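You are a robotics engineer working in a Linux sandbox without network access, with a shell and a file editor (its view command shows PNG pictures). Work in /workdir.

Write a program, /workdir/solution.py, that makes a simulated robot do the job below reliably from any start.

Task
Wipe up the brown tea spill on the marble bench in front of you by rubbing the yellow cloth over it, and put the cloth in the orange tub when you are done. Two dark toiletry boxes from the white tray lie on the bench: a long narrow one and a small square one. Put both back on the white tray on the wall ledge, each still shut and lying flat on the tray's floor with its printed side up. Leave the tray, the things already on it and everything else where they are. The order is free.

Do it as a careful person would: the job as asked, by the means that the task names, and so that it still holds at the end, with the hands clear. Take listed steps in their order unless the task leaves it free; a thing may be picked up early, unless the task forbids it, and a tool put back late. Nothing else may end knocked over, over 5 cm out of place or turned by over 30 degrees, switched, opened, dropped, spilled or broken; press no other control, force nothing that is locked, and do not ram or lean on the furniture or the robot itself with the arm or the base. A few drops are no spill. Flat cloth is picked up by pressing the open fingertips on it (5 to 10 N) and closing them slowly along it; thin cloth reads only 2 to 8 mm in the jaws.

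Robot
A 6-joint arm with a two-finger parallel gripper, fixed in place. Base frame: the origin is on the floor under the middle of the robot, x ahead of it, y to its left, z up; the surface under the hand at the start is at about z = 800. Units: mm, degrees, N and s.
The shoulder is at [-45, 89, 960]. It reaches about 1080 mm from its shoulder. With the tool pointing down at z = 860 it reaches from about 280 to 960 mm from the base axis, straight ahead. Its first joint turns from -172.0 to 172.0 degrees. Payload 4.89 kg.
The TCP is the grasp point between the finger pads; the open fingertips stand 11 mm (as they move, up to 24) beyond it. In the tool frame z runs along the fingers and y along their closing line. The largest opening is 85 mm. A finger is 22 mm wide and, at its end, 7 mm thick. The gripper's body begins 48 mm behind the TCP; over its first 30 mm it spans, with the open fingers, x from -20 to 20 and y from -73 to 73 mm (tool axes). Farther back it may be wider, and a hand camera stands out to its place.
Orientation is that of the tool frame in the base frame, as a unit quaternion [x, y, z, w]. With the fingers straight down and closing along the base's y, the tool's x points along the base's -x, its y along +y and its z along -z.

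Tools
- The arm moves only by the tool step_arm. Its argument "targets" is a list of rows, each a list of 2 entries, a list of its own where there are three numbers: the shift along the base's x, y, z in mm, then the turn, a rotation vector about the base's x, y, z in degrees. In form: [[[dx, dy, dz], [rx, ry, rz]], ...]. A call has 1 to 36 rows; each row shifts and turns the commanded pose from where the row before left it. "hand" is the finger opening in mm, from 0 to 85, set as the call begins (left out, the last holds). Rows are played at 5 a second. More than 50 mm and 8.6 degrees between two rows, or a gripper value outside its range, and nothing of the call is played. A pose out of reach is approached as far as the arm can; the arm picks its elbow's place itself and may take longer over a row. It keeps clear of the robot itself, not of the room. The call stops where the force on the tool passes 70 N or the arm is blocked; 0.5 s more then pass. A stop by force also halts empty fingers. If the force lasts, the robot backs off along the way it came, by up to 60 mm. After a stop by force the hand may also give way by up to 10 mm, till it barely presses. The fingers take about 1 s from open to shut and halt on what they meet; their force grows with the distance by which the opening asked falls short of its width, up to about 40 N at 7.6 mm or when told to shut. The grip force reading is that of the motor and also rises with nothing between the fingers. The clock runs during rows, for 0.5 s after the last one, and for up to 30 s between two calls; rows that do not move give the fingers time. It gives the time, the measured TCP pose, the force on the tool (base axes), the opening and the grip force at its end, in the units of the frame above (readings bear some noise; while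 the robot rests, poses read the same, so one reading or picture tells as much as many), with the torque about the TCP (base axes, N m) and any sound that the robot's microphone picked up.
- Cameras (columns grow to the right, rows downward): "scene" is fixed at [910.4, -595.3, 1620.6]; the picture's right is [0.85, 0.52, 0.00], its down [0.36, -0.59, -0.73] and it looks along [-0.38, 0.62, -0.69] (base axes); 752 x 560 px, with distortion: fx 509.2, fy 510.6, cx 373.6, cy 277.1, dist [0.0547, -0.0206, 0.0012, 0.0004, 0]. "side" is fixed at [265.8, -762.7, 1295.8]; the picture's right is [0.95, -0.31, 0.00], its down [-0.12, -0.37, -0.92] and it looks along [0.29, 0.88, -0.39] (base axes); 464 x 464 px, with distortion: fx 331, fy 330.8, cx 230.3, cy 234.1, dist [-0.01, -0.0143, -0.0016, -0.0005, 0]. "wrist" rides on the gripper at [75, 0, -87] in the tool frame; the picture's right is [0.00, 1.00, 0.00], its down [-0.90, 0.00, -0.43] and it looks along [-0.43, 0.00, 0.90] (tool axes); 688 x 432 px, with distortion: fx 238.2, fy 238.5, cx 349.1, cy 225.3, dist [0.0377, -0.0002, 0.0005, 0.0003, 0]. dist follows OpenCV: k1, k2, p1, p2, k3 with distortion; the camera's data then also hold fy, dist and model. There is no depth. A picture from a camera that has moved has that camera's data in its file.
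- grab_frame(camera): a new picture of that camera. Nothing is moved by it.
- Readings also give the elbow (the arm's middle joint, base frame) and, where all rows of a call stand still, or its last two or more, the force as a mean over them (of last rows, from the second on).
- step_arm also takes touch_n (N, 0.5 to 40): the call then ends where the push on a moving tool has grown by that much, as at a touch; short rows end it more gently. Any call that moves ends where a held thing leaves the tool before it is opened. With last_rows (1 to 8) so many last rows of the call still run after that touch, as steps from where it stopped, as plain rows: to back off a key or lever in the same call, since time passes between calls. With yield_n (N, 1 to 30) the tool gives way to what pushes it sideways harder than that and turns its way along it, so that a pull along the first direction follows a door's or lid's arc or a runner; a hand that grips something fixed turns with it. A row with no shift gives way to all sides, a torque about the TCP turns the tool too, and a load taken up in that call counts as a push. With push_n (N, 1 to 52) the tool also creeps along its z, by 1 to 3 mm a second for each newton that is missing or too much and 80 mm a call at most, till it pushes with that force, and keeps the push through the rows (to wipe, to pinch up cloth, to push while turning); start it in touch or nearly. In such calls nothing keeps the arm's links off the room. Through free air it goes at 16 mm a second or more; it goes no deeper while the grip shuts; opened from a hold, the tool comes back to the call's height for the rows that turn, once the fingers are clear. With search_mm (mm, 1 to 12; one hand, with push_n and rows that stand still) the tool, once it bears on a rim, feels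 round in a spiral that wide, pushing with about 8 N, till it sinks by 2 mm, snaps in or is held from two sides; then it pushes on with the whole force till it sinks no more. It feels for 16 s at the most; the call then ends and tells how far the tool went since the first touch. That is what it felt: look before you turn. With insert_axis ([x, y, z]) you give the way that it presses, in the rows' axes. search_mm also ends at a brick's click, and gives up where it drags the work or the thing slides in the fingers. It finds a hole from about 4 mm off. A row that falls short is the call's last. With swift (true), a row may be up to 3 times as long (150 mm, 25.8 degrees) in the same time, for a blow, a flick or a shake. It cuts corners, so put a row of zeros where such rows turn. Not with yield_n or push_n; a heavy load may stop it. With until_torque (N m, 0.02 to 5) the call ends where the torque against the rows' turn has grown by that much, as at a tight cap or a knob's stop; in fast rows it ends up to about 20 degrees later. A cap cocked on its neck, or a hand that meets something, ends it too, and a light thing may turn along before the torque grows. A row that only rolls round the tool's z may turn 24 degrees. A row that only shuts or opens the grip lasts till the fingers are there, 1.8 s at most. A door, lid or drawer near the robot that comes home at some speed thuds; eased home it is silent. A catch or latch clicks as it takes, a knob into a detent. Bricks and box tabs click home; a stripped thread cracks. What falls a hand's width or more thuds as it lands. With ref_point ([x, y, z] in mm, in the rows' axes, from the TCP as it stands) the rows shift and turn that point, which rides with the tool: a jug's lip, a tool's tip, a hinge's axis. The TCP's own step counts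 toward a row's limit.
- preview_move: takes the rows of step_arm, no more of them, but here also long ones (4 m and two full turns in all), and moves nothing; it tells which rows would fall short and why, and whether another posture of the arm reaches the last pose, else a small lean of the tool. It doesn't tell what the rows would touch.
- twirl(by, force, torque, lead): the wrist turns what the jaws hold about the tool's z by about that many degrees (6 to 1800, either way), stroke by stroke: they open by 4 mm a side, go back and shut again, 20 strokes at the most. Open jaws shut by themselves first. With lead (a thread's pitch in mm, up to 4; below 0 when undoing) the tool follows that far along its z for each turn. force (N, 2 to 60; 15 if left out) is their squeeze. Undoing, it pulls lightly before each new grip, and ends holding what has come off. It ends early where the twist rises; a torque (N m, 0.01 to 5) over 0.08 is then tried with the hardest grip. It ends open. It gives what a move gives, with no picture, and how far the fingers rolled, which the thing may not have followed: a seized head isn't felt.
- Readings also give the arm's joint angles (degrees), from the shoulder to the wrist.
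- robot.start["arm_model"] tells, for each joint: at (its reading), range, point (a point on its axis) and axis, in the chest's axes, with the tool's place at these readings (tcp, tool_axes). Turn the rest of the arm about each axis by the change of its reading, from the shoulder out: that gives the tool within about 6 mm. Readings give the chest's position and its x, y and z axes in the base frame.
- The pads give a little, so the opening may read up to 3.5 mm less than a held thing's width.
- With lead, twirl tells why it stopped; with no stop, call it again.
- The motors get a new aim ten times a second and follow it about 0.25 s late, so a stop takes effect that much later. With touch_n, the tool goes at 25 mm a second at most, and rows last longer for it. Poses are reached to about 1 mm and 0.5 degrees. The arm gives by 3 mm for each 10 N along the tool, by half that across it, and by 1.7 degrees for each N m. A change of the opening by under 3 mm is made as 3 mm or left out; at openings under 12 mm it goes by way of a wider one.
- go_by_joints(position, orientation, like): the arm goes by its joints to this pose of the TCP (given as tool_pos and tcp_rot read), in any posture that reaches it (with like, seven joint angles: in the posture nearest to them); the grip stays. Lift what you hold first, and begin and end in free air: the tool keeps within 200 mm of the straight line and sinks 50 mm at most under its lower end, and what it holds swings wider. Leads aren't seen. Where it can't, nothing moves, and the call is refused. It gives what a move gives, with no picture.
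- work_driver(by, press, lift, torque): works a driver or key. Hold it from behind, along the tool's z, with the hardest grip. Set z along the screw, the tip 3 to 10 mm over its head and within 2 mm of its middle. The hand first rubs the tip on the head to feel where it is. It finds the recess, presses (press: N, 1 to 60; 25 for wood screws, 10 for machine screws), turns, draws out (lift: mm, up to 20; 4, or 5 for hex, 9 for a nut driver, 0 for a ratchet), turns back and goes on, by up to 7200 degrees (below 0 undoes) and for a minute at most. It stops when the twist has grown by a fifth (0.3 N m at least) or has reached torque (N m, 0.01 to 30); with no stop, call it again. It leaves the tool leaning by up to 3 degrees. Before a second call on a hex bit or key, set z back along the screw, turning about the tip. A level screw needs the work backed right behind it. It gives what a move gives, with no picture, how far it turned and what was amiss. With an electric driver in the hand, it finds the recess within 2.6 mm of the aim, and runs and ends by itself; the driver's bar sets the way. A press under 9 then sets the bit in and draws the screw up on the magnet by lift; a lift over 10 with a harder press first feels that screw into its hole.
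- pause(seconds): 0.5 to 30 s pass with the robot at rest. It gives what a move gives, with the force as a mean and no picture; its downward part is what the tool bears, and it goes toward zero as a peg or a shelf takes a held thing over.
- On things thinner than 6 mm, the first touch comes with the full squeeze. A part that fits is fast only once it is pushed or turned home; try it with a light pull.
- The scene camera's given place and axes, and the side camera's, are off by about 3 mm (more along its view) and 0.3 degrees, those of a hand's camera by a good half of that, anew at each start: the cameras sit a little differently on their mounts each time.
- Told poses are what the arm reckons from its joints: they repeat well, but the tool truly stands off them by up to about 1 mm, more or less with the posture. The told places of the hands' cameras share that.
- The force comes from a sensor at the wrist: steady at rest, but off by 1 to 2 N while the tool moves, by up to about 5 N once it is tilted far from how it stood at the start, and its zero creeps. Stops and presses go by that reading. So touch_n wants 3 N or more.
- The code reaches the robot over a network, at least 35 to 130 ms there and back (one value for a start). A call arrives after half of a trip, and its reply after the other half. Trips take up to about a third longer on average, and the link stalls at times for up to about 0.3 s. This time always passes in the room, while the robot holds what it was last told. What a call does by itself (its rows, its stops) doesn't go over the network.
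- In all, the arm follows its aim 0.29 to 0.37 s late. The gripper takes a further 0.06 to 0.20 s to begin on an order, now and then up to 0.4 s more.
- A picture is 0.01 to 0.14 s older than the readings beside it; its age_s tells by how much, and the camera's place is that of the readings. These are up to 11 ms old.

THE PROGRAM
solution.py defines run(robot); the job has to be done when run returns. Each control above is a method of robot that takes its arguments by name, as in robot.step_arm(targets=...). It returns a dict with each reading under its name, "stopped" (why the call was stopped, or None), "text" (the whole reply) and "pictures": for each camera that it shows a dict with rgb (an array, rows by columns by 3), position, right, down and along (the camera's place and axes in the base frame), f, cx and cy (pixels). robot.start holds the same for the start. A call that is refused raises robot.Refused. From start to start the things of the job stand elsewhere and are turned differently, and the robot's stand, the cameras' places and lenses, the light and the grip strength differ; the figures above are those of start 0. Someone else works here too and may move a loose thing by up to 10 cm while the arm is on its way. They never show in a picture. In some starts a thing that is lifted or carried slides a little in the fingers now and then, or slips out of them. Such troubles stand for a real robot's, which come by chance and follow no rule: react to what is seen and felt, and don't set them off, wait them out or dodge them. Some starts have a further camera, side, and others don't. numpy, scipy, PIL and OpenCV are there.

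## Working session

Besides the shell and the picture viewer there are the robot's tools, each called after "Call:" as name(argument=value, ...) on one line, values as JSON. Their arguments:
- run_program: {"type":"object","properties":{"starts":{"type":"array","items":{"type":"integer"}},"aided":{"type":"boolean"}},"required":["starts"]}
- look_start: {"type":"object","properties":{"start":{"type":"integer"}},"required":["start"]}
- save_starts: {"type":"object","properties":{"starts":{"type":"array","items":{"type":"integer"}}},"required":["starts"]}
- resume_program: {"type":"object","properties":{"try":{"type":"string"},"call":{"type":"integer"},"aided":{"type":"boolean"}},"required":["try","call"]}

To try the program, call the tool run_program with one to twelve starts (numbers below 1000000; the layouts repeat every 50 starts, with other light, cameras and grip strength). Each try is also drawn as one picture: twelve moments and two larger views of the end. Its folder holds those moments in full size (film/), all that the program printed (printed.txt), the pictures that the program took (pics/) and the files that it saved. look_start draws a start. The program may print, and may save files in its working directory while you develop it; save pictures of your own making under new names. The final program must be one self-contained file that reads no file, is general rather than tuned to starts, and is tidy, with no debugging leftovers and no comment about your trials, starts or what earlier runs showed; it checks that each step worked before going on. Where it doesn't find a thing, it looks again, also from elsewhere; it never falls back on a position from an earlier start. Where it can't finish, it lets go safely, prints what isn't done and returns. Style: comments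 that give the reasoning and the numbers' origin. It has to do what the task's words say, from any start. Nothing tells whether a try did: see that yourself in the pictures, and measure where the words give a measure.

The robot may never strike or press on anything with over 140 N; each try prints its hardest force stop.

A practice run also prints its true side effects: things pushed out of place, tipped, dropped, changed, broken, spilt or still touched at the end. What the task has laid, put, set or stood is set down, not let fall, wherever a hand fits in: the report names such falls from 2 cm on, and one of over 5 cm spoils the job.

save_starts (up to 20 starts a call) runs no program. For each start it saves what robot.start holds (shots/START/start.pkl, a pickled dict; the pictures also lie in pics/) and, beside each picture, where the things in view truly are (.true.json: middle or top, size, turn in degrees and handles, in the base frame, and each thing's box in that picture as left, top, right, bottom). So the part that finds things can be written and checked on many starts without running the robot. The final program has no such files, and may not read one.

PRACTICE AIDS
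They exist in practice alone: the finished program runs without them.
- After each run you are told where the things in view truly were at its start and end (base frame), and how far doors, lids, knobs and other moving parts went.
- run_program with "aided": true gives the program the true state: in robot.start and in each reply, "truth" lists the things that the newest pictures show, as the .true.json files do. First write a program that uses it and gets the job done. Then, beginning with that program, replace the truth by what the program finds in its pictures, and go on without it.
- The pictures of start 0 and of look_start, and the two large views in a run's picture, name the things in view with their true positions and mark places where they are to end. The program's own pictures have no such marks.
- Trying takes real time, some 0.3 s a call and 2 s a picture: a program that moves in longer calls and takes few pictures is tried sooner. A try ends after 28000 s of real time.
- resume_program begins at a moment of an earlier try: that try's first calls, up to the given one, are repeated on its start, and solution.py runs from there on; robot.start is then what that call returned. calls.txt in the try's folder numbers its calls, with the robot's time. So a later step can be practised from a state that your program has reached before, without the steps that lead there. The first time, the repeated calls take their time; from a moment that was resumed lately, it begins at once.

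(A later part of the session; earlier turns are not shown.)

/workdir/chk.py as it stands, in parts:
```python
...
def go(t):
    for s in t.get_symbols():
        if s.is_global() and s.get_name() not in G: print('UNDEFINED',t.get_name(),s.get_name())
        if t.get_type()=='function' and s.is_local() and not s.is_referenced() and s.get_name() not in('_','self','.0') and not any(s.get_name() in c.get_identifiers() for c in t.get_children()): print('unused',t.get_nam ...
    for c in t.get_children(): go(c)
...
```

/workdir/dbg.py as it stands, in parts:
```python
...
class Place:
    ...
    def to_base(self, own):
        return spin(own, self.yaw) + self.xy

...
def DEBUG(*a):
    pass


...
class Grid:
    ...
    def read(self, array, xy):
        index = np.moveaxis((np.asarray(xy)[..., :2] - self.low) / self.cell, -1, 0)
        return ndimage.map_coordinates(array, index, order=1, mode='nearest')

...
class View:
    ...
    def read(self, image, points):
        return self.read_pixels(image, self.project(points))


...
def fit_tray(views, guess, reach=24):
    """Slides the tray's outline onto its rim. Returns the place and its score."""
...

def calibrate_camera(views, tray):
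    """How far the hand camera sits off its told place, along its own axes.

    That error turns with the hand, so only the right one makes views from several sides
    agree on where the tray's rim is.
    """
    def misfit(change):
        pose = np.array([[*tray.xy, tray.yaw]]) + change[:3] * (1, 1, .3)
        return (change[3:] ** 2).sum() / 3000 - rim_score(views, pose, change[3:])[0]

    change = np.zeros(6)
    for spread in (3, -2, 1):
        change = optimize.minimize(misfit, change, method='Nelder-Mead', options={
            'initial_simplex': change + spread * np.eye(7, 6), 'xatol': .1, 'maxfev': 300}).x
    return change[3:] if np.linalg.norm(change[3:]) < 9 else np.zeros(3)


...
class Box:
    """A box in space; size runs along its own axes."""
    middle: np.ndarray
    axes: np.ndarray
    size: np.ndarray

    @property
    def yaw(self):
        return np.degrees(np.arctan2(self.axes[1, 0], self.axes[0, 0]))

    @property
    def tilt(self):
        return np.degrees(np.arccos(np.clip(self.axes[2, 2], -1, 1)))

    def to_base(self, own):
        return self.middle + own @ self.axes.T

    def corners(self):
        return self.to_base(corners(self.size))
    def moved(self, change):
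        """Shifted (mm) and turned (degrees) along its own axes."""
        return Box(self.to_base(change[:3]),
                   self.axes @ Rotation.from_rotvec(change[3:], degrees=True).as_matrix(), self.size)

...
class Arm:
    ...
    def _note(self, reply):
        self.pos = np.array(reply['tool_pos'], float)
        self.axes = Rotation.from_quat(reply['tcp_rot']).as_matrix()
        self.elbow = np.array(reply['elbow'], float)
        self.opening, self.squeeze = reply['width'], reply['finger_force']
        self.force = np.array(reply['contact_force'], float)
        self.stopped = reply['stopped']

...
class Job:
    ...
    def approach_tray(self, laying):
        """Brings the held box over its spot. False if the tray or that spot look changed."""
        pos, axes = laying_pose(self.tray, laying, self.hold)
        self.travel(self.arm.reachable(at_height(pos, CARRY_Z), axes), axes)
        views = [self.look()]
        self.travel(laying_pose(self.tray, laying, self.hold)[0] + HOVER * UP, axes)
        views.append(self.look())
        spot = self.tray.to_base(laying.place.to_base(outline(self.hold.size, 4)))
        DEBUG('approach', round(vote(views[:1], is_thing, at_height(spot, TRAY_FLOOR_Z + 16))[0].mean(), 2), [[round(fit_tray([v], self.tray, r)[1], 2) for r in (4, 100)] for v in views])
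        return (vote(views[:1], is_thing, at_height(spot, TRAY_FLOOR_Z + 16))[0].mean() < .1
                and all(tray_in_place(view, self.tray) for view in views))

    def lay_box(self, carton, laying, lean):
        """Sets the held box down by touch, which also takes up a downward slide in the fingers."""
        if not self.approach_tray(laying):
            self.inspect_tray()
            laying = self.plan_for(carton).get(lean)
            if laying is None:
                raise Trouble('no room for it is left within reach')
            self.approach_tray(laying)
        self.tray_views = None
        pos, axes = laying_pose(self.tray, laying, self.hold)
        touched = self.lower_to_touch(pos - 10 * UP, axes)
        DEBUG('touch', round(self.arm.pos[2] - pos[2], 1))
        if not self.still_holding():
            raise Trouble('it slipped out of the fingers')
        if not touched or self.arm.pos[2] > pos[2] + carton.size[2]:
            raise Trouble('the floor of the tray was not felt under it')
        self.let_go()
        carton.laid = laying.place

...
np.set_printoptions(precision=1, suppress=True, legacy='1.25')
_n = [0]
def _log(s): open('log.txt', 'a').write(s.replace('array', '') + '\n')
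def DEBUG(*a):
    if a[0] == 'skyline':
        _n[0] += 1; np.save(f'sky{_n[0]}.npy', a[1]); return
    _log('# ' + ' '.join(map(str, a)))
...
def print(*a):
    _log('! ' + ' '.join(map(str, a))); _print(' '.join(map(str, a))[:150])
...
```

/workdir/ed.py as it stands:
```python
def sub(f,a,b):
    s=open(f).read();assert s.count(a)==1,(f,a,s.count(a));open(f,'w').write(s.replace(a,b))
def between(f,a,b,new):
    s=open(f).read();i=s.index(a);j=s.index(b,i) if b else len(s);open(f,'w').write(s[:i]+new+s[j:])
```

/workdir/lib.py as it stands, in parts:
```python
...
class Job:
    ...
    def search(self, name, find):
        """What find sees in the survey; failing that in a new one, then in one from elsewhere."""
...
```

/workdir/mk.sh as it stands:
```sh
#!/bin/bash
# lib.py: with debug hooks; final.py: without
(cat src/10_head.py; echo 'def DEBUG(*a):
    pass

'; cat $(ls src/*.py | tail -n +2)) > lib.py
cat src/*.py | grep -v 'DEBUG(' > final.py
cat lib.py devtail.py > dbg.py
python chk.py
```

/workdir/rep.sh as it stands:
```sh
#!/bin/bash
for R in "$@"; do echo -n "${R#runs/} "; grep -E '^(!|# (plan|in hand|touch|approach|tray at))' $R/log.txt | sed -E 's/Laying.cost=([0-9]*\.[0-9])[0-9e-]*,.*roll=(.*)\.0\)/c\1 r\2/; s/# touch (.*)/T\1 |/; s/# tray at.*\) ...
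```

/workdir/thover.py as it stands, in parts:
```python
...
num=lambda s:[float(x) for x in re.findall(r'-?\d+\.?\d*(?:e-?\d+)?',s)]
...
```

View /workdir/v/a.png

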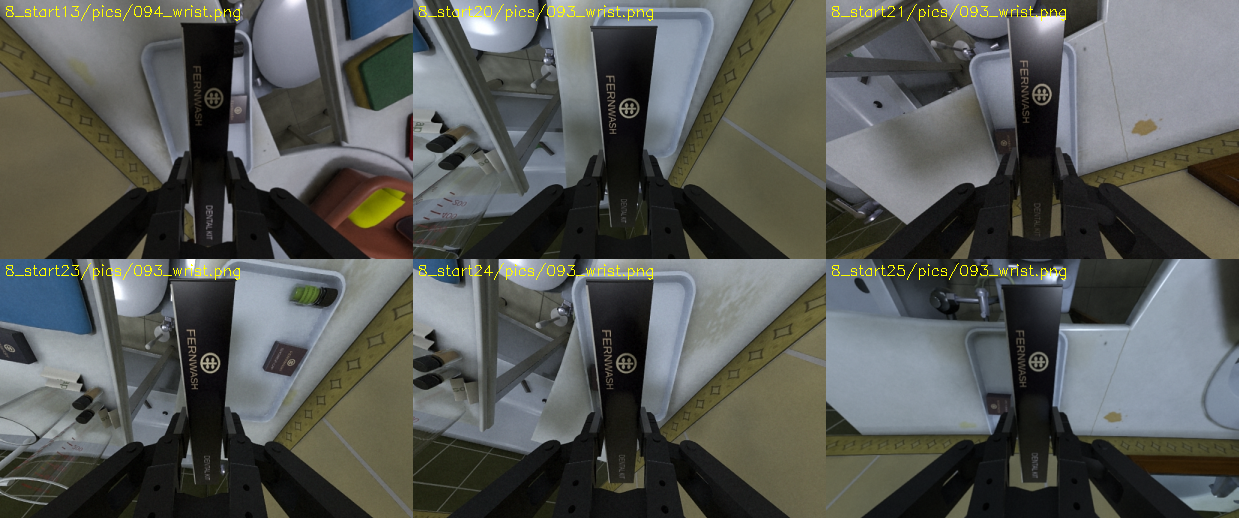

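```bash
cd /workdir && grep -h -A1 -B1 -E "^[0-9]+ \{'hand': 24" runs/008_start{13,19,20,23}/log.txt | cut -c1-100; grep -h -B2 '# in hand' runs/008_start{13,19,20,23}/log.txt | grep -- '->' | cut -c1-80 | sed -n '2~2p'; python - <<'E'
from ed import *
J='src/50_job.py'
between(J,"        spot = self.tray.to_base(laying","    def lay_box","""        DEBUG('approach', [[round(fit_tray([v], self.tray, r)[1], 2) for r in (4, 100)] for v in views])
        return all(tray_in_place(view, self.tray) for view in views)

""")
sub(J,"False if the tray or that spot look changed.","False if the tray seems to have moved.")
sub('src/25_find.py','def calibrate_camera','''def tray_in_place(view, tray):
    """Whether the rim shows where it was, and about as well as anywhere within 10 cm."""
    here, nearby = (fit_tray([view], tray, reach)[1] for reach in (4, 100))
    return here > max(.4, nearby - .13)


def calibrate_camera''')
sub('src/25_find.py','''    @property
    def tilt(self):
        return np.degrees(np.arccos(np.clip(self.axes[2, 2], -1, 1)))

''','')
sub('src/30_arm.py',"        self.force = np.array(reply['contact_force'], float)\n","")
sub('devtail.py',"_n = [0]","Box.tilt = property(lambda s: np.degrees(np.arccos(np.clip(s.axes[2, 2], -1, 1))))\n_n = [0]")
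s=open('chk.py').read().split('\n');open('chk.py','w').write('\n'.join(l for l in s if "print('unused',t" not in l))
E
./mk.sh; cp dbg.py solution.py
```

```text
9 {'touch_n': 4.0} -> 144.4 [381.2, -148.2, 824.0] [-0.1, -0.1, 0.7] w50.3 f0.0 b145  
4 {'hand': 24.0} -> 146.5 [381.4, -149.2, 824.1] [0.0, 0.3, 0.5] w28.1 f20.0 b144  
4 {} -> 148.1 [380.8, -148.0, 869.8] [0.0, -0.2, -0.5] w28.1 f19.6 b141  
--
9 {'touch_n': 4.0} -> 148.3 [380.4, -99.8, 824.1] [0.2, 0.0, 0.2] w49.9 f0.0 b147  
4 {'hand': 24.0} -> 150.5 [380.4, -99.7, 824.2] [0.0, 0.5, 0.4] w29.1 f14.2 b147  
4 {} -> 152.1 [381.5, -100.0, 869.8] [0.0, -0.2, -0.8] w29.1 f14.0 b143  
--
10 {'touch_n': 4.0} -> 147.7 [380.5, -45.2, 825.4] [0.6, -0.5, 1.1] w50.3 f0.1 b150  
4 {'hand': 24.0} -> 150.1 [380.6, -45.2, 825.5] [0.7, -0.3, 1.5] w28.4 f12.3 b150  
4 {} -> 151.7 [380.9, -46.1, 870.7] [0.0, -0.5, -0.9] w28.4 f12.5 b146  
--
9 {'touch_n': 4.0} -> 147.8 [429.9, -94.9, 826.7] [0.7, -0.2, 0.4] w50.0 f0.1 b142  
4 {'hand': 24.0} -> 149.9 [429.9, -94.8, 827.2] [0.4, -0.4, 0.2] w28.0 f20.1 b142  
3 {} -> 151.2 [429.8, -94.7, 871.1] [0.1, -0.3, -1.6] w28.0 f20.2 b139  
6 {} -> 157.0 [935.0, 57.2, 873.3] [0.3, 0.2, 0.3] w28.1 f20.0 b34  
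5 {} -> 161.8 [924.2, 14.8, 872.7] [0.0, 0.4, -0.2] w29.1 f14.6 b40  
6 {} -> 159.3 [983.7, 14.4, 874.6] [0.3, 0.0, 0.1] w28.4 f13.0 b27  
6 {} -> 158.5 [956.5, 15.7, 874.0] [0.0, -0.3, -0.7] w28.0 f19.4 b28  
lines 1254 long [324, 396, 421, 432, 676, 691, 902, 911, 1028, 1059, 1090, 1142, 1218]
```

Call:
run_program(starts=[19])

```text
start 19: the program ran to its end; ended at 239 s after 118 calls; force stops 0; side effects: none; picture: runs/009_start19/film.png
truly, at the start (base frame, mm): microfibre cloth middle [325.0, 502.0, 811.0], its own corners [[240.0, 532.0, 803.0], [247.0, 515.0, 806.0], [234.0, 503.0, 804.0], [242.0, 528.0, 821.0]], 30% lying open; cleaning tub middle [643.0, 541.0, 841.0], turned -47.0 degrees; soap box middle [520.0, -60.0, 808.0], turned -90.0 degrees; amenity tray middle [946.0, 29.0, 808.0], turned -84.0 degrees; dental kit box middle [380.0, -100.0, 810.0], turned -90.0 degrees; spray trigger middle [582.0, 687.0, 998.0], turned to -0.0 degrees (shut 0.0, open 20.0)
truly, at the end (base frame, mm): microfibre cloth middle [683.0, 482.0, 829.0], its own corners [[638.0, 469.0, 808.0], [639.0, 468.0, 813.0], [604.0, 484.0, 808.0], [616.0, 502.0, 810.0]], 22% lying open; cleaning tub middle [643.0, 541.0, 841.0], turned -47.0 degrees; soap box middle [986.0, -34.0, 811.0], turned 7.0 degrees; amenity tray middle [946.0, 29.0, 808.0], turned -83.0 degrees; dental kit box middle [924.0, 14.0, 813.0], turned 89.0 degrees; dental kit box flap middle [922.0, -81.0, 813.0], turned to 0.0 degrees (shut 0.0, open 88.0); soap box flap middle [959.0, -37.0, 811.0], turned to 0.0 degrees (shut 0.0, open 88.0); shower cap box middle [994.0, 55.0, 811.0], turned -88.0 degrees; shower cap box flap middle [993.0, 82.0, 811.0],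 turned to 0.0 degrees (shut 0.0, open 88.0); shampoo miniature middle [977.0, 149.0, 813.0], turned -84.0 degrees; lid middle [1000.0, 151.0, 813.0], turned -84.0 degrees; lid middle [640.0, -130.0, 849.0], turned -90.0 degrees; fan switch middle [1073.0, 175.0, 1313.0], turned to -9.0 degrees (shut -9.0, open 9.0); light switch middle [1073.0, 203.0, 1315.0], turned to 9.0 degrees (shut -9.0, open 9.0); bath gel miniature middle [640.0, -130.0, 827.0], turned -90.0 degrees; lid middle [635.0, -170.0, 849.0], turned -90.0 degrees
truly, parts that move: spray trigger turns from 0 (shut) to 20 (open) degrees: -0 at the start, -0 to -0 on the way, -0 at the end; dental kit box flap turns from 0 (shut) to 88 (open) degrees: 0 at the start, 0 to 0 on the way, 0 at the end; soap box flap turns from 0 (shut) to 88 (open) degrees: 0 at the start, 0 to 0 on the way, 0 at the end; basin tap lever turns from 0 (shut) to 25 (open) degrees: -0 at the start, -0 to -0 on the way, -0 at the end; tap collar turns from -45 (shut) to 45 (open) degrees: -0 at the start, -0 to -0 on the way, -0 at the end; shower cap box flap turns from 0 (shut) to 88 (open) degrees: 0 at the start, 0 to 0 on the way, 0 at the end; fan switch turns from -9 (shut) to 9 (open) degrees: -9 at the start, -9 to -9 on the way, -9 at the end; light switch turns from -9 (shut) to 9 (open) degrees: 9 at the start, 9 to 9 on the way, 9 at the end
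All done.
```

Call:
run_program(starts=[20,22,23,25,26,27,28,29])

```text
start 20: the program ran to its end; ended at 235 s after 118 calls; force stops 0; side effects: none; picture: runs/010_start20/film.png
truly, at the start (base frame, mm): microfibre cloth middle [325.0, 552.0, 811.0], its own corners [[240.0, 582.0, 803.0], [247.0, 564.0, 806.0], [234.0, 553.0, 804.0], [242.0, 578.0, 821.0]], 30% lying open; cleaning tub middle [644.0, 591.0, 841.0], turned -47.0 degrees; soap box middle [520.0, -10.0, 808.0], turned -90.0 degrees; amenity tray middle [973.0, -8.0, 808.0], turned 96.0 degrees; dental kit box middle [380.0, -50.0, 810.0], turned -90.0 degrees; soap box flap middle [520.0, 17.0, 808.0], turned to 0.0 degrees (shut 0.0, open 88.0); glass cloth middle [595.0, 103.0, 811.0], its own corners [[534.0, 164.0, 803.0], [530.0, 153.0, 808.0], [516.0, 144.0, 811.0], [537.0, 165.0, 818.0]], 28% lying open; lid middle [640.0, -80.0, 849.0], turned -90.0 degrees; lid middle [635.0, -120.0, 849.0], turned -90.0 degrees; soap wrapper middle [584.0, -69.0, 807.0], its own corners [[555.0, -44.0, 800.0], [554.0, -93.0, 800.0], [614.0, -94.0, 800.0], [615.0, -46.0, 800.0]], 70% lying open; bath gel miniature middle [640.0, -80.0, 827.0], turned -90.0 degrees; tumbler middle [545.0, -130.0, 846.0], turned -90.0 degrees; dental kit box flap middle [380.0, 46.0, 810.0], turned to 0.0 degrees (shut 0.0, open 88.0); nail brush middle [545.0, 230.0, 817.0], turned -96.0 degrees; lotion miniature middle [635.0, -120.0, 827.0], turned -90.0 degrees; sponge middle [630.0, 245.0, 816.0]
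truly, at the end (base frame, mm): microfibre cloth middle [683.0, 560.0, 824.0], its own corners [[632.0, 564.0, 808.0], [612.0, 574.0, 816.0], [598.0, 561.0, 814.0], [609.0, 584.0, 833.0]], 26% lying open; cleaning tub middle [644.0, 591.0, 841.0], turned -47.0 degrees; soap box middle [929.0, 47.0, 811.0], turned 6.0 degrees; amenity tray middle [973.0, -8.0, 808.0], turned 96.0 degrees; dental kit box middle [998.0, 14.0, 813.0], turned -77.0 degrees; shower cap box middle [925.0, -34.0, 811.0], turned 91.0 degrees; shower cap box flap middle [926.0, -61.0, 811.0], turned to 0.0 degrees (shut 0.0, open 88.0); soap box flap middle [902.0, 44.0, 811.0], turned to 0.0 degrees (shut 0.0, open 88.0); lid middle [919.0, -130.0, 813.0], turned 96.0 degrees; shampoo miniature middle [942.0, -128.0, 813.0], turned 96.0 degrees; dental kit box flap middle [975.0, 107.0, 813.0], turned to 0.0 degrees (shut 0.0, open 88.0); lid middle [640.0, -80.0, 849.0], turned -90.0 degrees; lid middle [635.0, -120.0, 849.0], turned -90.0 degrees; bath gel miniature middle [640.0, -80.0, 827.0], turned -90.0 degrees; lotion miniature middle [635.0, -120.0, 827.0], turned -90.0 degrees; soap wrapper middle [652.0, -161.0, 807.0], its own corners [[630.0, -193.0, 800.0], [679.0, -189.0, 800.0], [673.0, -129.0, 800.0], [625.0, -133.0, 800.0]], 69% lying open
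truly, parts that move: soap box flap turns from 0 (shut) to 88 (open) degrees: 0 at the start, 0 to 0 on the way, 0 at the end; dental kit box flap turns from 0 (shut) to 88 (open) degrees: 0 at the start, 0 to 0 on the way, 0 at the end; spray trigger turns from 0 (shut) to 20 (open) degrees: -0 at the start, -0 to -0 on the way, -0 at the end; basin tap lever turns from 0 (shut) to 25 (open) degrees: -0 at the start, -0 to -0 on the way, -0 at the end; tap collar turns from -45 (shut) to 45 (open) degrees: -0 at the start, -0 to -0 on the way, -0 at the end; shower cap box flap turns from 0 (shut) to 88 (open) degrees: 0 at the start, 0 to 0 on the way, 0 at the end; fan switch turns from -9 (shut) to 9 (open) degrees: -9 at the start, -9 to -9 on the way, -9 at the end; light switch turns from -9 (shut) to 9 (open) degrees: 9 at the start, 9 to 9 on the way, 9 at the end
All done.

start 22: the program ran to its end; ended at 233 s after 118 calls; force stops 0; side effects: none; picture: runs/010_start22/film.png
truly, at the start (base frame, mm): microfibre cloth middle [375.0, 502.0, 811.0], its own corners [[290.0, 531.0, 803.0], [297.0, 514.0, 806.0], [284.0, 503.0, 804.0], [292.0, 528.0, 821.0]], 30% lying open; cleaning tub middle [694.0, 541.0, 841.0], turned -47.0 degrees; soap box middle [570.0, -60.0, 808.0], turned -90.0 degrees; amenity tray middle [985.0, 152.0, 808.0], turned -15.0 degrees; dental kit box middle [430.0, -100.0, 810.0], turned -90.0 degrees; dental kit box flap middle [430.0, -4.0, 810.0], turned to 0.0 degrees (shut 0.0, open 88.0); soap box flap middle [570.0, -33.0, 808.0], turned to 0.0 degrees (shut 0.0, open 88.0); glass cloth middle [645.0, 53.0, 811.0], its own corners [[584.0, 114.0, 803.0], [580.0, 103.0, 808.0], [566.0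, 94.0, 811.0], [587.0, 115.0, 818.0]], 28% lying open; nail brush middle [595.0, 180.0, 817.0], turned -96.0 degrees; lid middle [690.0, -130.0, 849.0], turned -90.0 degrees; tumbler middle [595.0, -180.0, 846.0], turned -90.0 degrees; soap wrapper middle [634.0, -119.0, 807.0], its own corners [[605.0, -94.0, 800.0], [604.0, -143.0, 800.0], [664.0, -144.0, 800.0], [665.0, -96.0, 800.0]], 70% lying open; lid middle [685.0, -170.0, 849.0], turned -90.0 degrees; bath gel miniature middle [690.0, -130.0, 827.0], turned -90.0 degrees; sponge middle [680.0, 195.0, 816.0]; basin plug middle [590.0, 265.0, 813.0], turned -90.0 degrees
truly, at the end (base frame, mm): microfibre cloth middle [730.0, 501.0, 827.0], its own corners [[692.0, 498.0, 808.0], [664.0, 517.0, 812.0], [649.0, 503.0, 814.0], [661.0, 528.0, 828.0]], 23% lying open; cleaning tub middle [694.0, 541.0, 841.0], turned -47.0 degrees; soap box middle [1046.0, 163.0, 811.0], turned -98.0 degrees; amenity tray middle [985.0, 152.0, 808.0], turned -15.0 degrees; dental kit box middle [974.0, 112.0, 813.0], turned -15.0 degrees; dental kit box flap middle [882.0, 137.0, 813.0], turned to 0.0 degrees (shut 0.0, open 88.0); shampoo miniature middle [885.0, 225.0, 813.0], turned -16.0 degrees; lid middle [891.0, 247.0, 813.0], turned -16.0 degrees; shower cap box flap middle [953.0, 215.0, 811.0], turned to 0.0 degrees (shut 0.0, open 88.0); shower cap box middle [979.0, 206.0, 811.0], turned -20.0 degrees; sponge middle [680.0, 195.0, 816.0]; soap box flap middle [1049.0, 190.0, 811.0], turned to 0.0 degrees (shut 0.0, open 88.0); glass cloth middle [645.0, 53.0, 811.0], its own corners [[584.0, 114.0, 803.0], [580.0, 103.0, 808.0], [566.0, 94.0, 811.0], [587.0, 115.0, 818.0]], 28% lying open; fan switch middle [1123.0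, 175.0, 1313.0], turned to -9.0 degrees (shut -9.0, open 9.0); light switch middle [1123.0, 203.0, 1315.0], turned to 9.0 degrees (shut -9.0, open 9.0); nail brush middle [595.0, 180.0, 817.0], turned -96.0 degrees
truly, parts that move: dental kit box flap turns from 0 (shut) to 88 (open) degrees: 0 at the start, 0 to 0 on the way, 0 at the end; soap box flap turns from 0 (shut) to 88 (open) degrees: 0 at the start, -0.1 to 0 on the way, 0 at the end; spray trigger turns from 0 (shut) to 20 (open) degrees: -0 at the start, -0 to -0 on the way, -0 at the end; basin tap lever turns from 0 (shut) to 25 (open) degrees: -0 at the start, -0 to -0 on the way, -0 at the end; tap collar turns from -45 (shut) to 45 (open) degrees: -0 at the start, -0 to -0 on the way, -0 at the end; shower cap box flap turns from 0 (shut) to 88 (open) degrees: 0 at the start, 0 to 0 on the way, 0 at the end; fan switch turns from -9 (shut) to 9 (open) degrees: -9 at the start, -9 to -9 on the way, -9 at the end; light switch turns from -9 (shut) to 9 (open) degrees: 9 at the start, 9 to 9 on the way, 9 at the end
All done.

start 23: the program ran to its end; ended at 230 s after 118 calls; force stops 0; side effects: none; picture: runs/010_start23/film.png
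truly, at the start (base frame, mm): microfibre cloth middle [375.0, 502.0, 811.0], its own corners [[290.0, 531.0, 803.0], [297.0, 514.0, 806.0], [284.0, 503.0, 804.0], [292.0, 528.0, 821.0]], 30% lying open; cleaning tub middle [694.0, 541.0, 841.0], turned -47.0 degrees; soap box middle [570.0, -60.0, 808.0], turned -90.0 degrees; amenity tray middle [996.0, 4.0, 808.0], turned -85.0 degrees; dental kit box middle [430.0, -100.0, 810.0], turned -90.0 degrees; spray trigger middle [633.0, 687.0, 998.0], turned to -0.0 degrees (shut 0.0, open 20.0); toilet cloth middle [573.0, 359.0, 812.0], its own corners [[526.0, 416.0, 803.0], [521.0, 407.0, 808.0], [505.0, 399.0, 810.0], [524.0, 416.0, 820.0]], 28% lying open
truly, at the end (base frame, mm): microfibre cloth middle [734.0, 490.0, 828.0], its own corners [[679.0, 483.0, 808.0], [682.0, 478.0, 813.0], [657.0, 480.0, 808.0], [663.0, 506.0, 815.0]], 23% lying open; cleaning tub middle [694.0, 541.0, 841.0], turned -47.0 degrees; soap box middle [1035.0, -52.0, 811.0], turned 5.0 degrees; amenity tray middle [996.0, 4.0, 808.0], turned -85.0 degrees; dental kit box middle [958.0, 13.0, 813.0], turned -78.0 degrees; dental kit box flap middle [937.0, 106.0, 813.0], turned to 0.0 degrees (shut 0.0, open 88.0); soap box flap middle [1009.0, -54.0, 811.0], turned to 0.0 degrees (shut 0.0, open 88.0); lid middle [690.0, -130.0, 849.0], turned -90.0 degrees; shower cap box middle [1044.0, 29.0, 811.0], turned -90.0 degrees; lid middle [685.0, -170.0, 849.0], turned -90.0 degrees; bath gel miniature middle [690.0, -130.0, 827.0], turned -90.0 degrees; shower cap box flap middle [1044.0, 56.0, 811.0], turned to 0.0 degrees (shut 0.0, open 88.0); shampoo miniature middle [1029.0, 123.0, 813.0], turned -85.0 degrees; lotion miniature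 middle [685.0, -170.0, 827.0], turned -90.0 degrees; glass cloth middle [645.0, 53.0, 811.0], its own corners [[584.0, 114.0, 803.0], [580.0, 103.0, 808.0], [566.0, 94.0, 811.0], [587.0, 115.0, 818.0]], 28% lying open; lid middle [1052.0, 125.0, 813.0], turned -85.0 degrees
truly, parts that move: spray trigger turns from 0 (shut) to 20 (open) degrees: -0 at the start, -0 to -0 on the way, -0 at the end; dental kit box flap turns from 0 (shut) to 88 (open) degrees: 0 at the start, 0 to 0 on the way, 0 at the end; soap box flap turns from 0 (shut) to 88 (open) degrees: 0 at the start, 0 to 0 on the way, 0 at the end; basin tap lever turns from 0 (shut) to 25 (open) degrees: -0 at the start, -0 to -0 on the way, -0 at the end; tap collar turns from -45 (shut) to 45 (open) degrees: -0 at the start, -0 to -0 on the way, -0 at the end; fan switch turns from -9 (shut) to 9 (open) degrees: -9 at the start, -9 to -9 on the way, -9 at the end; light switch turns from -9 (shut) to 9 (open) degrees: 9 at the start, 9 to 9 on the way, 9 at the end; shower cap box flap turns from 0 (shut) to 88 (open) degrees: 0 at the start, 0 to 0 on the way, 0 at the end
All done.

start 25: the program ran to its end; ended at 233 s after 118 calls; force stops 0; side effects: none; picture: runs/010_start25/film.png
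truly, at the start (base frame, mm): microfibre cloth middle [375.0, 402.0, 811.0], its own corners [[290.0, 432.0, 803.0], [297.0, 415.0, 806.0], [284.0, 403.0, 804.0], [292.0, 428.0, 821.0]], 30% lying open; cleaning tub middle [693.0, 441.0, 841.0], turned -47.0 degrees; soap box middle [570.0, -160.0, 808.0], turned -90.0 degrees; amenity tray middle [1007.0, -7.0, 808.0], turned -179.0 degrees; dental kit box middle [430.0, -200.0, 810.0], turned -90.0 degrees; soap box flap middle [570.0, -133.0, 808.0], turned to 0.0 degrees (shut 0.0, open 88.0); glass cloth middle [645.0, -47.0, 811.0], its own corners [[584.0, 14.0, 803.0], [580.0, 4.0, 808.0], [566.0, -5.0, 811.0], [587.0, 15.0, 818.0]], 28% lying open; lid middle [690.0, -230.0, 849.0], turned -90.0 degrees; dental kit box flap middle [430.0, -104.0, 810.0], turned to 0.0 degrees (shut 0.0, open 88.0); tumbler middle [595.0, -280.0, 846.0], turned -90.0 degrees; lid middle [685.0, -270.0, 849.0], turned -90.0 degrees; soap wrapper middle [634.0, -219.0, 807.0], its own corners [[605.0, -194.0, 800.0], [604.0, -243.0, 800.0], [664.0, -244.0, 800.0], [665.0, -195.0, 800.0]], 70% lying open; nail brush middle [595.0, 80.0, 817.0], turned -96.0 degrees; bath gel miniature middle [690.0, -230.0, 827.0], turned -90.0 degrees; lotion miniature middle [685.0, -270.0, 827.0], turned -90.0 degrees; sponge middle [680.0, 95.0, 816.0]
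truly, at the end (base frame, mm): microfibre cloth middle [750.0, 399.0, 828.0], its own corners [[705.0, 389.0, 808.0], [709.0, 386.0, 814.0], [668.0, 408.0, 808.0], [680.0, 427.0, 812.0]], 23% lying open; cleaning tub middle [693.0, 441.0, 841.0], turned -47.0 degrees; soap box middle [929.0, -40.0, 811.0], turned -179.0 degrees; amenity tray middle [1007.0, -7.0, 808.0], turned -179.0 degrees; dental kit box middle [989.0, 25.0, 813.0], turned 1.0 degrees; dental kit box flap middle [893.0, 24.0, 813.0], turned to 0.0 degrees (shut 0.0, open 88.0); soap box flap middle [955.0, -39.0, 811.0], turned to 0.0 degrees (shut 0.0, open 88.0); shower cap box middle [1029.0, -57.0, 811.0], turned 176.0 degrees; sponge middle [680.0, 95.0, 816.0]; glass cloth middle [645.0, -47.0, 811.0], its own corners [[584.0, 14.0, 803.0], [580.0, 4.0, 808.0], [566.0, -5.0, 811.0], [587.0, 15.0, 818.0]], 28% lying open; fan switch middle [1123.0, 75.0, 1313.0], turned to -9.0 degrees (shut -9.0, open 9.0); light switch middle [1123.0, 103.0, 1315.0], turned to 9.0 degrees (shut -9.0, open 9.0); lid middle [690.0, -230.0, 849.0], turned -90.0 degrees; shampoo miniature middle [1123.0, -49.0, 813.0], turned -179.0 degrees; nail brush middle [595.0, 80.0, 817.0], turned -96.0 degrees; lid middle [1124.0, -72.0, 813.0], turned -179.0 degrees
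truly, parts that move: soap box flap turns from 0 (shut) to 88 (open) degrees: 0 at the start, 0 to 0 on the way, 0 at the end; dental kit box flap turns from 0 (shut) to 88 (open) degrees: 0 at the start, 0 to 0 on the way, 0 at the end; spray trigger turns from 0 (shut) to 20 (open) degrees: -0 at the start, -0 to -0 on the way, -0 at the end; basin tap lever turns from 0 (shut) to 25 (open) degrees: -0 at the start, -0 to -0 on the way, -0 at the end; tap collar turns from -45 (shut) to 45 (open) degrees: -0 at the start, -0 to -0 on the way, -0 at the end; fan switch turns from -9 (shut) to 9 (open) degrees: -9 at the start, -9 to -9 on the way, -9 at the end; light switch turns from -9 (shut) to 9 (open) degrees: 9 at the start, 9 to 9 on the way, 9 at the end; shower cap box flap turns from 0 (shut) to 88 (open) degrees: 0 at the start, 0 to 0 on the way, 0 at the end
All done.

start 26: the program ran to its end; ended at 228 s after 118 calls; force stops 0; side effects: none; picture: runs/010_start26/film.png
truly, at the start (base frame, mm): microfibre cloth middle [375.0, 502.0, 811.0], its own corners [[290.0, 532.0, 803.0], [297.0, 515.0, 806.0], [284.0, 503.0, 804.0], [292.0, 528.0, 821.0]], 30% lying open; cleaning tub middle [693.0, 541.0, 841.0], turned -47.0 degrees; soap box middle [570.0, -60.0, 808.0], turned -90.0 degrees; amenity tray middle [988.0, 29.0, 808.0], turned 45.0 degrees; dental kit box middle [430.0, -100.0, 810.0], turned -90.0 degrees; nail brush middle [595.0, 180.0, 817.0], turned -96.0 degrees; dental kit box flap middle [430.0, -4.0, 810.0], turned to 0.0 degrees (shut 0.0, open 88.0); glass cloth middle [645.0, 53.0, 811.0], its own corners [[584.0, 114.0, 803.0], [580.0, 104.0, 808.0], [566.0, 95.0, 811.0], [587.0, 115.0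, 818.0]], 28% lying open; basin plug middle [590.0, 265.0, 813.0], turned -90.0 degrees; soap box flap middle [570.0, -33.0, 808.0], turned to 0.0 degrees (shut 0.0, open 88.0); sponge middle [680.0, 195.0, 816.0]; toilet cloth middle [573.0, 359.0, 812.0], its own corners [[526.0, 417.0, 803.0], [521.0, 407.0, 808.0], [505.0, 399.0, 810.0], [524.0, 416.0, 820.0]], 28% lying open; soap wrapper middle [634.0, -119.0, 807.0], its own corners [[605.0, -94.0, 800.0], [604.0, -143.0, 800.0], [664.0, -144.0, 800.0], [665.0, -95.0, 800.0]], 70% lying open; lid middle [690.0, -130.0, 849.0], turned -90.0 degrees; tumbler middle [595.0, -180.0, 846.0], turned -90.0 degrees; bath gel miniature middle [690.0, -130.0, 827.0], turned -90.0 degrees
truly, at the end (base frame, mm): microfibre cloth middle [727.0, 491.0, 825.0], its own corners [[679.0, 494.0, 808.0], [659.0, 505.0, 816.0], [644.0, 493.0, 816.0], [657.0, 514.0, 833.0]], 24% lying open; cleaning tub middle [693.0, 541.0, 841.0], turned -47.0 degrees; soap box middle [1020.0, 97.0, 811.0], turned 15.0 degrees; amenity tray middle [988.0, 29.0, 808.0], turned 45.0 degrees; dental kit box middle [1001.0, -3.0, 813.0], turned 38.0 degrees; lid middle [859.0, -6.0, 813.0], turned 45.0 degrees; shampoo miniature middle [875.0, -22.0, 813.0], turned 45.0 degrees; shower cap box flap middle [917.0, 32.0, 811.0], turned to 0.0 degrees (shut 0.0, open 88.0); shower cap box middle [938.0, 50.0, 811.0], turned 40.0 degrees; dental kit box flap middle [925.0, -62.0, 813.0], turned to 0.0 degrees (shut 0.0, open 88.0); soap box flap middle [995.0, 90.0, 811.0], turned to 0.0 degrees (shut 0.0, open 88.0); lid middle [690.0, -130.0, 849.0], turned -90.0 degrees; bath gel miniature middle [690.0, -130.0, 827.0], turned -90.0 degrees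; lid middle [685.0, -170.0, 849.0], turned -90.0 degrees; glass cloth middle [645.0, 53.0, 811.0], its own corners [[584.0, 114.0, 803.0], [580.0, 104.0, 808.0], [566.0, 95.0, 811.0], [587.0, 115.0, 818.0]], 28% lying open; lotion miniature middle [685.0, -170.0, 827.0], turned -90.0 degrees
truly, parts that move: dental kit box flap turns from 0 (shut) to 88 (open) degrees: 0 at the start, 0 to 0 on the way, 0 at the end; soap box flap turns from 0 (shut) to 88 (open) degrees: 0 at the start, 0 to 0 on the way, 0 at the end; spray trigger turns from 0 (shut) to 20 (open) degrees: -0 at the start, -0 to -0 on the way, -0 at the end; basin tap lever turns from 0 (shut) to 25 (open) degrees: -0 at the start, -0 to -0 on the way, -0 at the end; tap collar turns from -45 (shut) to 45 (open) degrees: -0 at the start, -0 to -0 on the way, -0 at the end; shower cap box flap turns from 0 (shut) to 88 (open) degrees: 0 at the start, 0 to 0 on the way, 0 at the end; fan switch turns from -9 (shut) to 9 (open) degrees: -9 at the start, -9 to -9 on the way, -9 at the end; light switch turns from -9 (shut) to 9 (open) degrees: 9 at the start, 9 to 9 on the way, 9 at the end
All done.

start 27: the program ran to its end; ended at 227 s after 118 calls; force stops 0; side effects: none; picture: runs/010_start27/film.png
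truly, at the start (base frame, mm): microfibre cloth middle [375.0, 402.0, 811.0], its own corners [[290.0, 432.0, 803.0], [297.0, 415.0, 806.0], [284.0, 403.0, 804.0], [292.0, 428.0, 821.0]], 30% lying open; cleaning tub middle [693.0, 441.0, 841.0], turned -47.0 degrees; soap box middle [570.0, -160.0, 808.0], turned -90.0 degrees; amenity tray middle [987.0, -137.0, 808.0], turned -71.0 degrees; dental kit box middle [430.0, -200.0, 810.0], turned -90.0 degrees; nail brush middle [595.0, 80.0, 817.0], turned -96.0 degrees; basin plug middle [590.0, 165.0, 813.0], turned -90.0 degrees; toilet cloth middle [573.0, 259.0, 812.0], its own corners [[526.0, 317.0, 803.0], [521.0, 307.0, 808.0], [505.0, 299.0, 810.0], [524.0, 316.0, 820.0]], 28% lying open; sponge middle [680.0, 95.0, 816.0]; dental kit box flap middle [430.0, -104.0, 810.0], turned to 0.0 degrees (shut 0.0, open 88.0); glass cloth middle [645.0, -47.0, 811.0], its own corners [[584.0, 14.0, 803.0], [580.0, 4.0, 808.0], [566.0, -5.0, 811.0], [587.0, 15.0, 818.0]], 28% lying open; soap box flap middle [570.0, -133.0, 808.0], turned to 0.0 degrees (shut 0.0, open 88.0)
truly, at the end (base frame, mm): microfibre cloth middle [726.0, 388.0, 828.0], its own corners [[682.0, 384.0, 809.0], [660.0, 401.0, 813.0], [648.0, 387.0, 815.0], [656.0, 409.0, 827.0]], 22% lying open; cleaning tub middle [693.0, 441.0, 841.0], turned -47.0 degrees; soap box middle [1036.0, -196.0, 811.0], turned -79.0 degrees; amenity tray middle [987.0, -137.0, 808.0], turned -71.0 degrees; dental kit box middle [949.0, -136.0, 813.0], turned -72.0 degrees; dental kit box flap middle [918.0, -45.0, 813.0], turned to 0.0 degrees (shut 0.0, open 88.0); lid middle [690.0, -230.0, 849.0], turned -90.0 degrees; lid middle [685.0, -270.0, 849.0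], turned -90.0 degrees; bath gel miniature middle [690.0, -230.0, 827.0], turned -90.0 degrees; shower cap box middle [1028.0, -101.0, 811.0], turned -76.0 degrees; shower cap box flap middle [1021.0, -75.0, 811.0], turned to 0.0 degrees (shut 0.0, open 88.0); soap box flap middle [1031.0, -170.0, 811.0], turned to 0.0 degrees (shut 0.0, open 88.0); shampoo miniature middle [991.0, -13.0, 813.0], turned -71.0 degrees; lotion miniature middle [685.0, -270.0, 827.0], turned -90.0 degrees; lid middle [1013.0, -6.0, 813.0], turned -71.0 degrees; glass cloth middle [645.0, -47.0, 811.0], its own corners [[584.0, 14.0, 803.0], [580.0, 4.0, 808.0], [566.0, -5.0, 811.0], [587.0, 15.0, 818.0]], 28% lying open
truly, parts that move: dental kit box flap turns from 0 (shut) to 88 (open) degrees: 0 at the start, 0 to 0 on the way, 0 at the end; soap box flap turns from 0 (shut) to 88 (open) degrees: 0 at the start, 0 to 0 on the way, 0 at the end; spray trigger turns from 0 (shut) to 20 (open) degrees: -0 at the start, -0 to -0 on the way, -0 at the end; basin tap lever turns from 0 (shut) to 25 (open) degrees: -0 at the start, -0 to -0 on the way, -0 at the end; tap collar turns from -45 (shut) to 45 (open) degrees: -0 at the start, -0 to -0 on the way, -0 at the end; fan switch turns from -9 (shut) to 9 (open) degrees: -9 at the start, -9 to -9 on the way, -9 at the end; light switch turns from -9 (shut) to 9 (open) degrees: 9 at the start, 9 to 9 on the way, 9 at the end; shower cap box flap turns from 0 (shut) to 88 (open) degrees: 0 at the start, 0 to 0 on the way, 0 at the end
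All done.

start 28: the program ran to its end; ended at 236 s after 118 calls; force stops 0; side effects: none; picture: runs/010_start28/film.png
truly, at the start (base frame, mm): microfibre cloth middle [325.0, 452.0, 811.0], its own corners [[240.0, 482.0, 803.0], [247.0, 465.0, 806.0], [234.0, 453.0, 804.0], [242.0, 478.0, 821.0]], 30% lying open; cleaning tub middle [643.0, 491.0, 841.0], turned -47.0 degrees; soap box middle [520.0, -110.0, 808.0], turned -90.0 degrees; amenity tray middle [920.0, -59.0, 808.0], turned -2.0 degrees; dental kit box middle [380.0, -150.0, 810.0], turned -90.0 degrees; toilet cloth middle [523.0, 309.0, 812.0], its own corners [[476.0, 367.0, 803.0], [471.0, 357.0, 808.0], [455.0, 349.0, 810.0], [474.0, 366.0, 820.0]], 28% lying open; basin plug middle [540.0, 215.0, 813.0], turned -90.0 degrees; spray trigger middle [582.0, 637.0, 998.0], turned to -0.0 degrees (shut 0.0, open 20.0)
truly, at the end (base frame, mm): microfibre cloth middle [686.0, 447.0, 827.0], its own corners [[652.0, 432.0, 808.0], [623.0, 462.0, 808.0], [605.0, 455.0, 808.0], [616.0, 476.0, 814.0]], 23% lying open; cleaning tub middle [643.0, 491.0, 841.0], turned -47.0 degrees; soap box middle [1000.0, -38.0, 811.0], turned -32.0 degrees; amenity tray middle [920.0, -59.0, 808.0], turned -2.0 degrees; dental kit box middle [907.0, -91.0, 813.0], turned -9.0 degrees; shower cap box flap middle [875.0, -5.0, 811.0], turned to 0.0 degrees (shut 0.0, open 88.0); shower cap box middle [901.0, -8.0, 811.0], turned -7.0 degrees; shampoo miniature middle [806.0, -11.0, 813.0], turned -2.0 degrees; lid middle [807.0, 12.0, 813.0], turned -2.0 degrees; soap box flap middle [977.0, -24.0, 811.0], turned to 0.0 degrees (shut 0.0, open 88.0); lid middle [640.0, -180.0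, 849.0], turned -90.0 degrees; lid middle [635.0, -220.0, 849.0], turned -90.0 degrees; bath gel miniature middle [640.0, -180.0, 827.0], turned -90.0 degrees; fan switch middle [1073.0, 125.0, 1313.0], turned to -9.0 degrees (shut -9.0, open 9.0); lotion miniature middle [635.0, -220.0, 827.0], turned -90.0 degrees; light switch middle [1073.0, 153.0, 1315.0], turned to 9.0 degrees (shut -9.0, open 9.0)
truly, parts that move: spray trigger turns from 0 (shut) to 20 (open) degrees: -0 at the start, -0 to -0 on the way, -0 at the end; dental kit box flap turns from 0 (shut) to 88 (open) degrees: 0 at the start, 0 to 0 on the way, 0 at the end; soap box flap turns from 0 (shut) to 88 (open) degrees: 0 at the start, -0.1 to 0 on the way, 0 at the end; basin tap lever turns from 0 (shut) to 25 (open) degrees: -0 at the start, -0 to -0 on the way, -0 at the end; tap collar turns from -45 (shut) to 45 (open) degrees: -0 at the start, -0 to -0 on the way, -0 at the end; shower cap box flap turns from 0 (shut) to 88 (open) degrees: 0 at the start, 0 to 0 on the way, 0 at the end; fan switch turns from -9 (shut) to 9 (open) degrees: -9 at the start, -9 to -9 on the way, -9 at the end; light switch turns from -9 (shut) to 9 (open) degrees: 9 at the start, 9 to 9 on the way, 9 at the end
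All done.

start 29: the program ran to its end; ended at 234 s after 118 calls; force stops 0; side effects: none; picture: runs/010_start29/film.png
truly, at the start (base frame, mm): microfibre cloth middle [325.0, 502.0, 811.0], its own corners [[240.0, 532.0, 803.0], [247.0, 515.0, 806.0], [234.0, 503.0, 804.0], [242.0, 528.0, 821.0]], 30% lying open; cleaning tub middle [643.0, 541.0, 841.0], turned -47.0 degrees; soap box middle [520.0, -60.0, 808.0], turned -90.0 degrees; amenity tray middle [942.0, 121.0, 808.0], turned -55.0 degrees; dental kit box middle [380.0, -100.0, 810.0], turned -90.0 degrees
truly, at the end (base frame, mm): microfibre cloth middle [688.0, 486.0, 829.0], its own corners [[643.0, 475.0, 808.0], [647.0, 470.0, 813.0], [613.0, 490.0, 808.0], [622.0, 511.0, 810.0]], 22% lying open; cleaning tub middle [643.0, 541.0, 841.0], turned -47.0 degrees; soap box middle [985.0, 84.0, 811.0], turned 27.0 degrees; amenity tray middle [942.0, 121.0, 808.0], turned -54.0 degrees; dental kit box middle [905.0, 115.0, 813.0], turned 118.0 degrees; soap box flap middle [961.0, 72.0, 811.0], turned to 0.0 degrees (shut 0.0, open 88.0); dental kit box flap middle [950.0, 30.0, 813.0], turned to 0.0 degrees (shut 0.0, open 88.0); shower cap box middle [971.0, 167.0, 811.0], turned -59.0 degrees; shower cap box flap middle [958.0, 190.0, 811.0], turned to 0.0 degrees (shut 0.0, open 88.0); shampoo miniature middle [911.0, 241.0, 813.0], turned -55.0 degrees; lid middle [930.0, 254.0, 813.0], turned -55.0 degrees; fan switch middle [1073.0, 175.0, 1313.0], turned to -9.0 degrees (shut -9.0, open 9.0); light switch middle [1073.0, 203.0, 1315.0], turned to 9.0 degrees (shut -9.0, open 9.0); sponge middle [630.0, 195.0, 816.0]; glass cloth middle [595.0, 53.0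, 811.0], its own corners [[534.0, 114.0, 803.0], [530.0, 104.0, 808.0], [516.0, 95.0, 811.0], [537.0, 115.0, 818.0]], 28% lying open; lid middle [640.0, -130.0, 849.0], turned -90.0 degrees
truly, parts that move: spray trigger turns from 0 (shut) to 20 (open) degrees: -0 at the start, -0 to -0 on the way, -0 at the end; dental kit box flap turns from 0 (shut) to 88 (open) degrees: 0 at the start, 0 to 0 on the way, 0 at the end; soap box flap turns from 0 (shut) to 88 (open) degrees: 0 at the start, 0 to 0 on the way, 0 at the end; basin tap lever turns from 0 (shut) to 25 (open) degrees: -0 at the start, -0 to -0 on the way, -0 at the end; tap collar turns from -45 (shut) to 45 (open) degrees: -0 at the start, -0 to -0 on the way, -0 at the end; shower cap box flap turns from 0 (shut) to 88 (open) degrees: 0 at the start, 0 to 0 on the way, 0 at the end; fan switch turns from -9 (shut) to 9 (open) degrees: -9 at the start, -9 to -9 on the way, -9 at the end; light switch turns from -9 (shut) to 9 (open) degrees: 9 at the start, 9 to 9 on the way, 9 at the end
All done.
```

```bash
cd /workdir; ./rep.sh runs/009_* runs/010_* | cut -c1-420
```

```text
009_start19 t0.92 (2, 0, 0) c0.1 r0 [-1.6 -.1 -6.6] 1.0 [-1.4 .1 -6.9] 1.0 [[.96, .96], [.88, .88]] T0.7 | t0.92 (3, 10, 0) c0.1 r0 [ .3 -.4 .5] 1.0 [ .5 -.4 .6] 1.0 [[.97, .97], [.67, .67]] T0.2 | t0.93 ! All done. 
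010_start20 t0.92 (2, 20, 0) c2.0 r7 [-.2 .5 -5.4] .67 [-.5 .7 -4.9] .64 [[.96, .96], [.62, .65]] T4.1 | t0.92 (3, 0, 0) c0.0 r0 [-.2 -.6 .5] .95 [-.3 -.2 1.4] 1.0 [[.88, .88], [.82, .82]] T-.1 | t0.92 ! All done. 
010_start22 t0.89 (2, 10, 0) c1.1 r0 [ -.7 -.7 -11.8] .9 [ -.3 -.9 -12.8] 1.0 [[.98, .98], [.93, .93]] T4.7 | t0.89 (0, 30, 0) c1.2 r0 [-.8 -1.9 .6] 1.0 [-.3 -1.5 .6] .87 [[.97, .96], [.83, .85]] T0.3 | t0.89 ! All done. 
010_start23 t0.93 (2, 10, 0) c1.5 r0 [-1.2 -.7 -9.2] .9 [-1.5 -.8 -8.9] 1.0 [[.97, .97], [.88, .9]] T0.5 | t0.93 (3, 20, 0) c0.5 r0 [-8.2 3.8 4.1] .82 [ 9. .3 -4.3] .98 [[.94, .94], [.73, .73]] T7.3 | t0.94 ! All done. 
010_start25 t0.86 (2, 10, 0) c0.2 r0 [-.3 .8 -7.5] 1.0 [-. .7 -6.5] 1.0 [[.9, .93], [.91, .92]] T3.6 | t0.9 (0, 20, 0) c0.4 r0 [-.8 .7 .2] 1.0 [-1. .5 .7] 1.0 [[.82, .82], [.55, .6]] T1.1 | t0.9 ! All done. 
010_start26 t0.86 (2, 20, 0) c1.4 r0 [-2.7 .6 -1.9] .92 [ .9 .9 -2.4] .69 [[.87, .87], [.85, .86]] T-.4 | t0.87 (3, 20, 0) c0.4 r0 [-.7 -. 1.6] .92 [.7 .6 .3] .82 [[.8, .8], [.8, .79]] T-.1 | t0.88 ! All done. 
010_start27 t0.91 (2, 10, 0) c1.1 r0 [-.7 -1.1 -5.4] 1.0 [-.8 -1.1 -5.8] 1.0 [[.95, .95], [.89, .89]] T0.2 | t0.91 (0, 30, 0) c1.0 r0 [-.2 -1.7 -.2] 1.0 [-.5 -1.9 -.3] 1.0 [[.86, .86], [.55, .55]] T1.1 | t0.92 ! All done. 
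010_start28 t0.85 (2, 0, 0) c0.1 r0 [-1.2 1.9 -7.2] .7 [-1. 1.4 -6.7] 1.0 [[.91, .91], [.97, .97]] T-.1 | t0.85 (0, 30, 0) c1.0 r0 [.9 .5 .4] .92 [.8 .6 .8] .94 [[.95, .95], [.8, .8]] T-.5 | t0.86 ! All done. 
010_start29 t0.89 (2, 0, 0) c0.3 r0 [-3.1 -.5 -8.6] 1.0 [-3. -.3 -8.9] 1.0 [[.97, .97], [.87, .87]] T2.6 | t0.91 (3, 10, 0) c0.2 r0 [-3.2 .5 -3.1] .82 [ .4 -1.4 -7.5] 1.0 [[.93, .93], [.74, .74]] T7.8 | t0.91 ! All done. 
```

```bash
cd /workdir && cat > tmoved.py <<'E'
import sys,glob,re,json,numpy as np
from thover import num
for R in sys.argv[1:]:
    L=open(R+'/log.txt').read().split('\n')
    P=[np.array(num(l.split('->')[1])[1:3]) for l in L if re.search(r"'hand': (0|24|48|49)(\.0)?\}",l)]
    if len(P)>1:
        d=np.array(P)-P[0]
        exp=np.array([[0,0],[57,-601],[197,-560]])
        ok=len(d)<=3 and np.abs(d-exp[:len(d)]).max()<14
        if not ok: print(R,d.round().tolist())
E
python tmoved.py runs/00[5-9]_* runs/010*; grep -h -o -E "stopped.{0,80}|\['.*" runs/0*/log.txt | sed -E 's/[0-9]+/N/g' | cut -c1-70 | sort | uniq -c
```

```text
runs/007_start13 [[0.0, 0.0], [0.0, -2.0], [-1.0, 0.0], [-4.0, 6.0], [58.0, -601.0], [198.0, -563.0]]
runs/007_start14 [[0.0, 0.0], [1.0, -1.0], [-2.0, 1.0], [-7.0, 9.0], [58.0, -598.0], [199.0, -560.0]]
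runs/007_start18 [[0.0, 0.0], [1.0, -2.0], [-1.0, -0.0], [-3.0, 4.0], [59.0, -602.0], [199.0, -562.0]]
    188 stopped in row N: the force on the tool changed by as much as was aske
```

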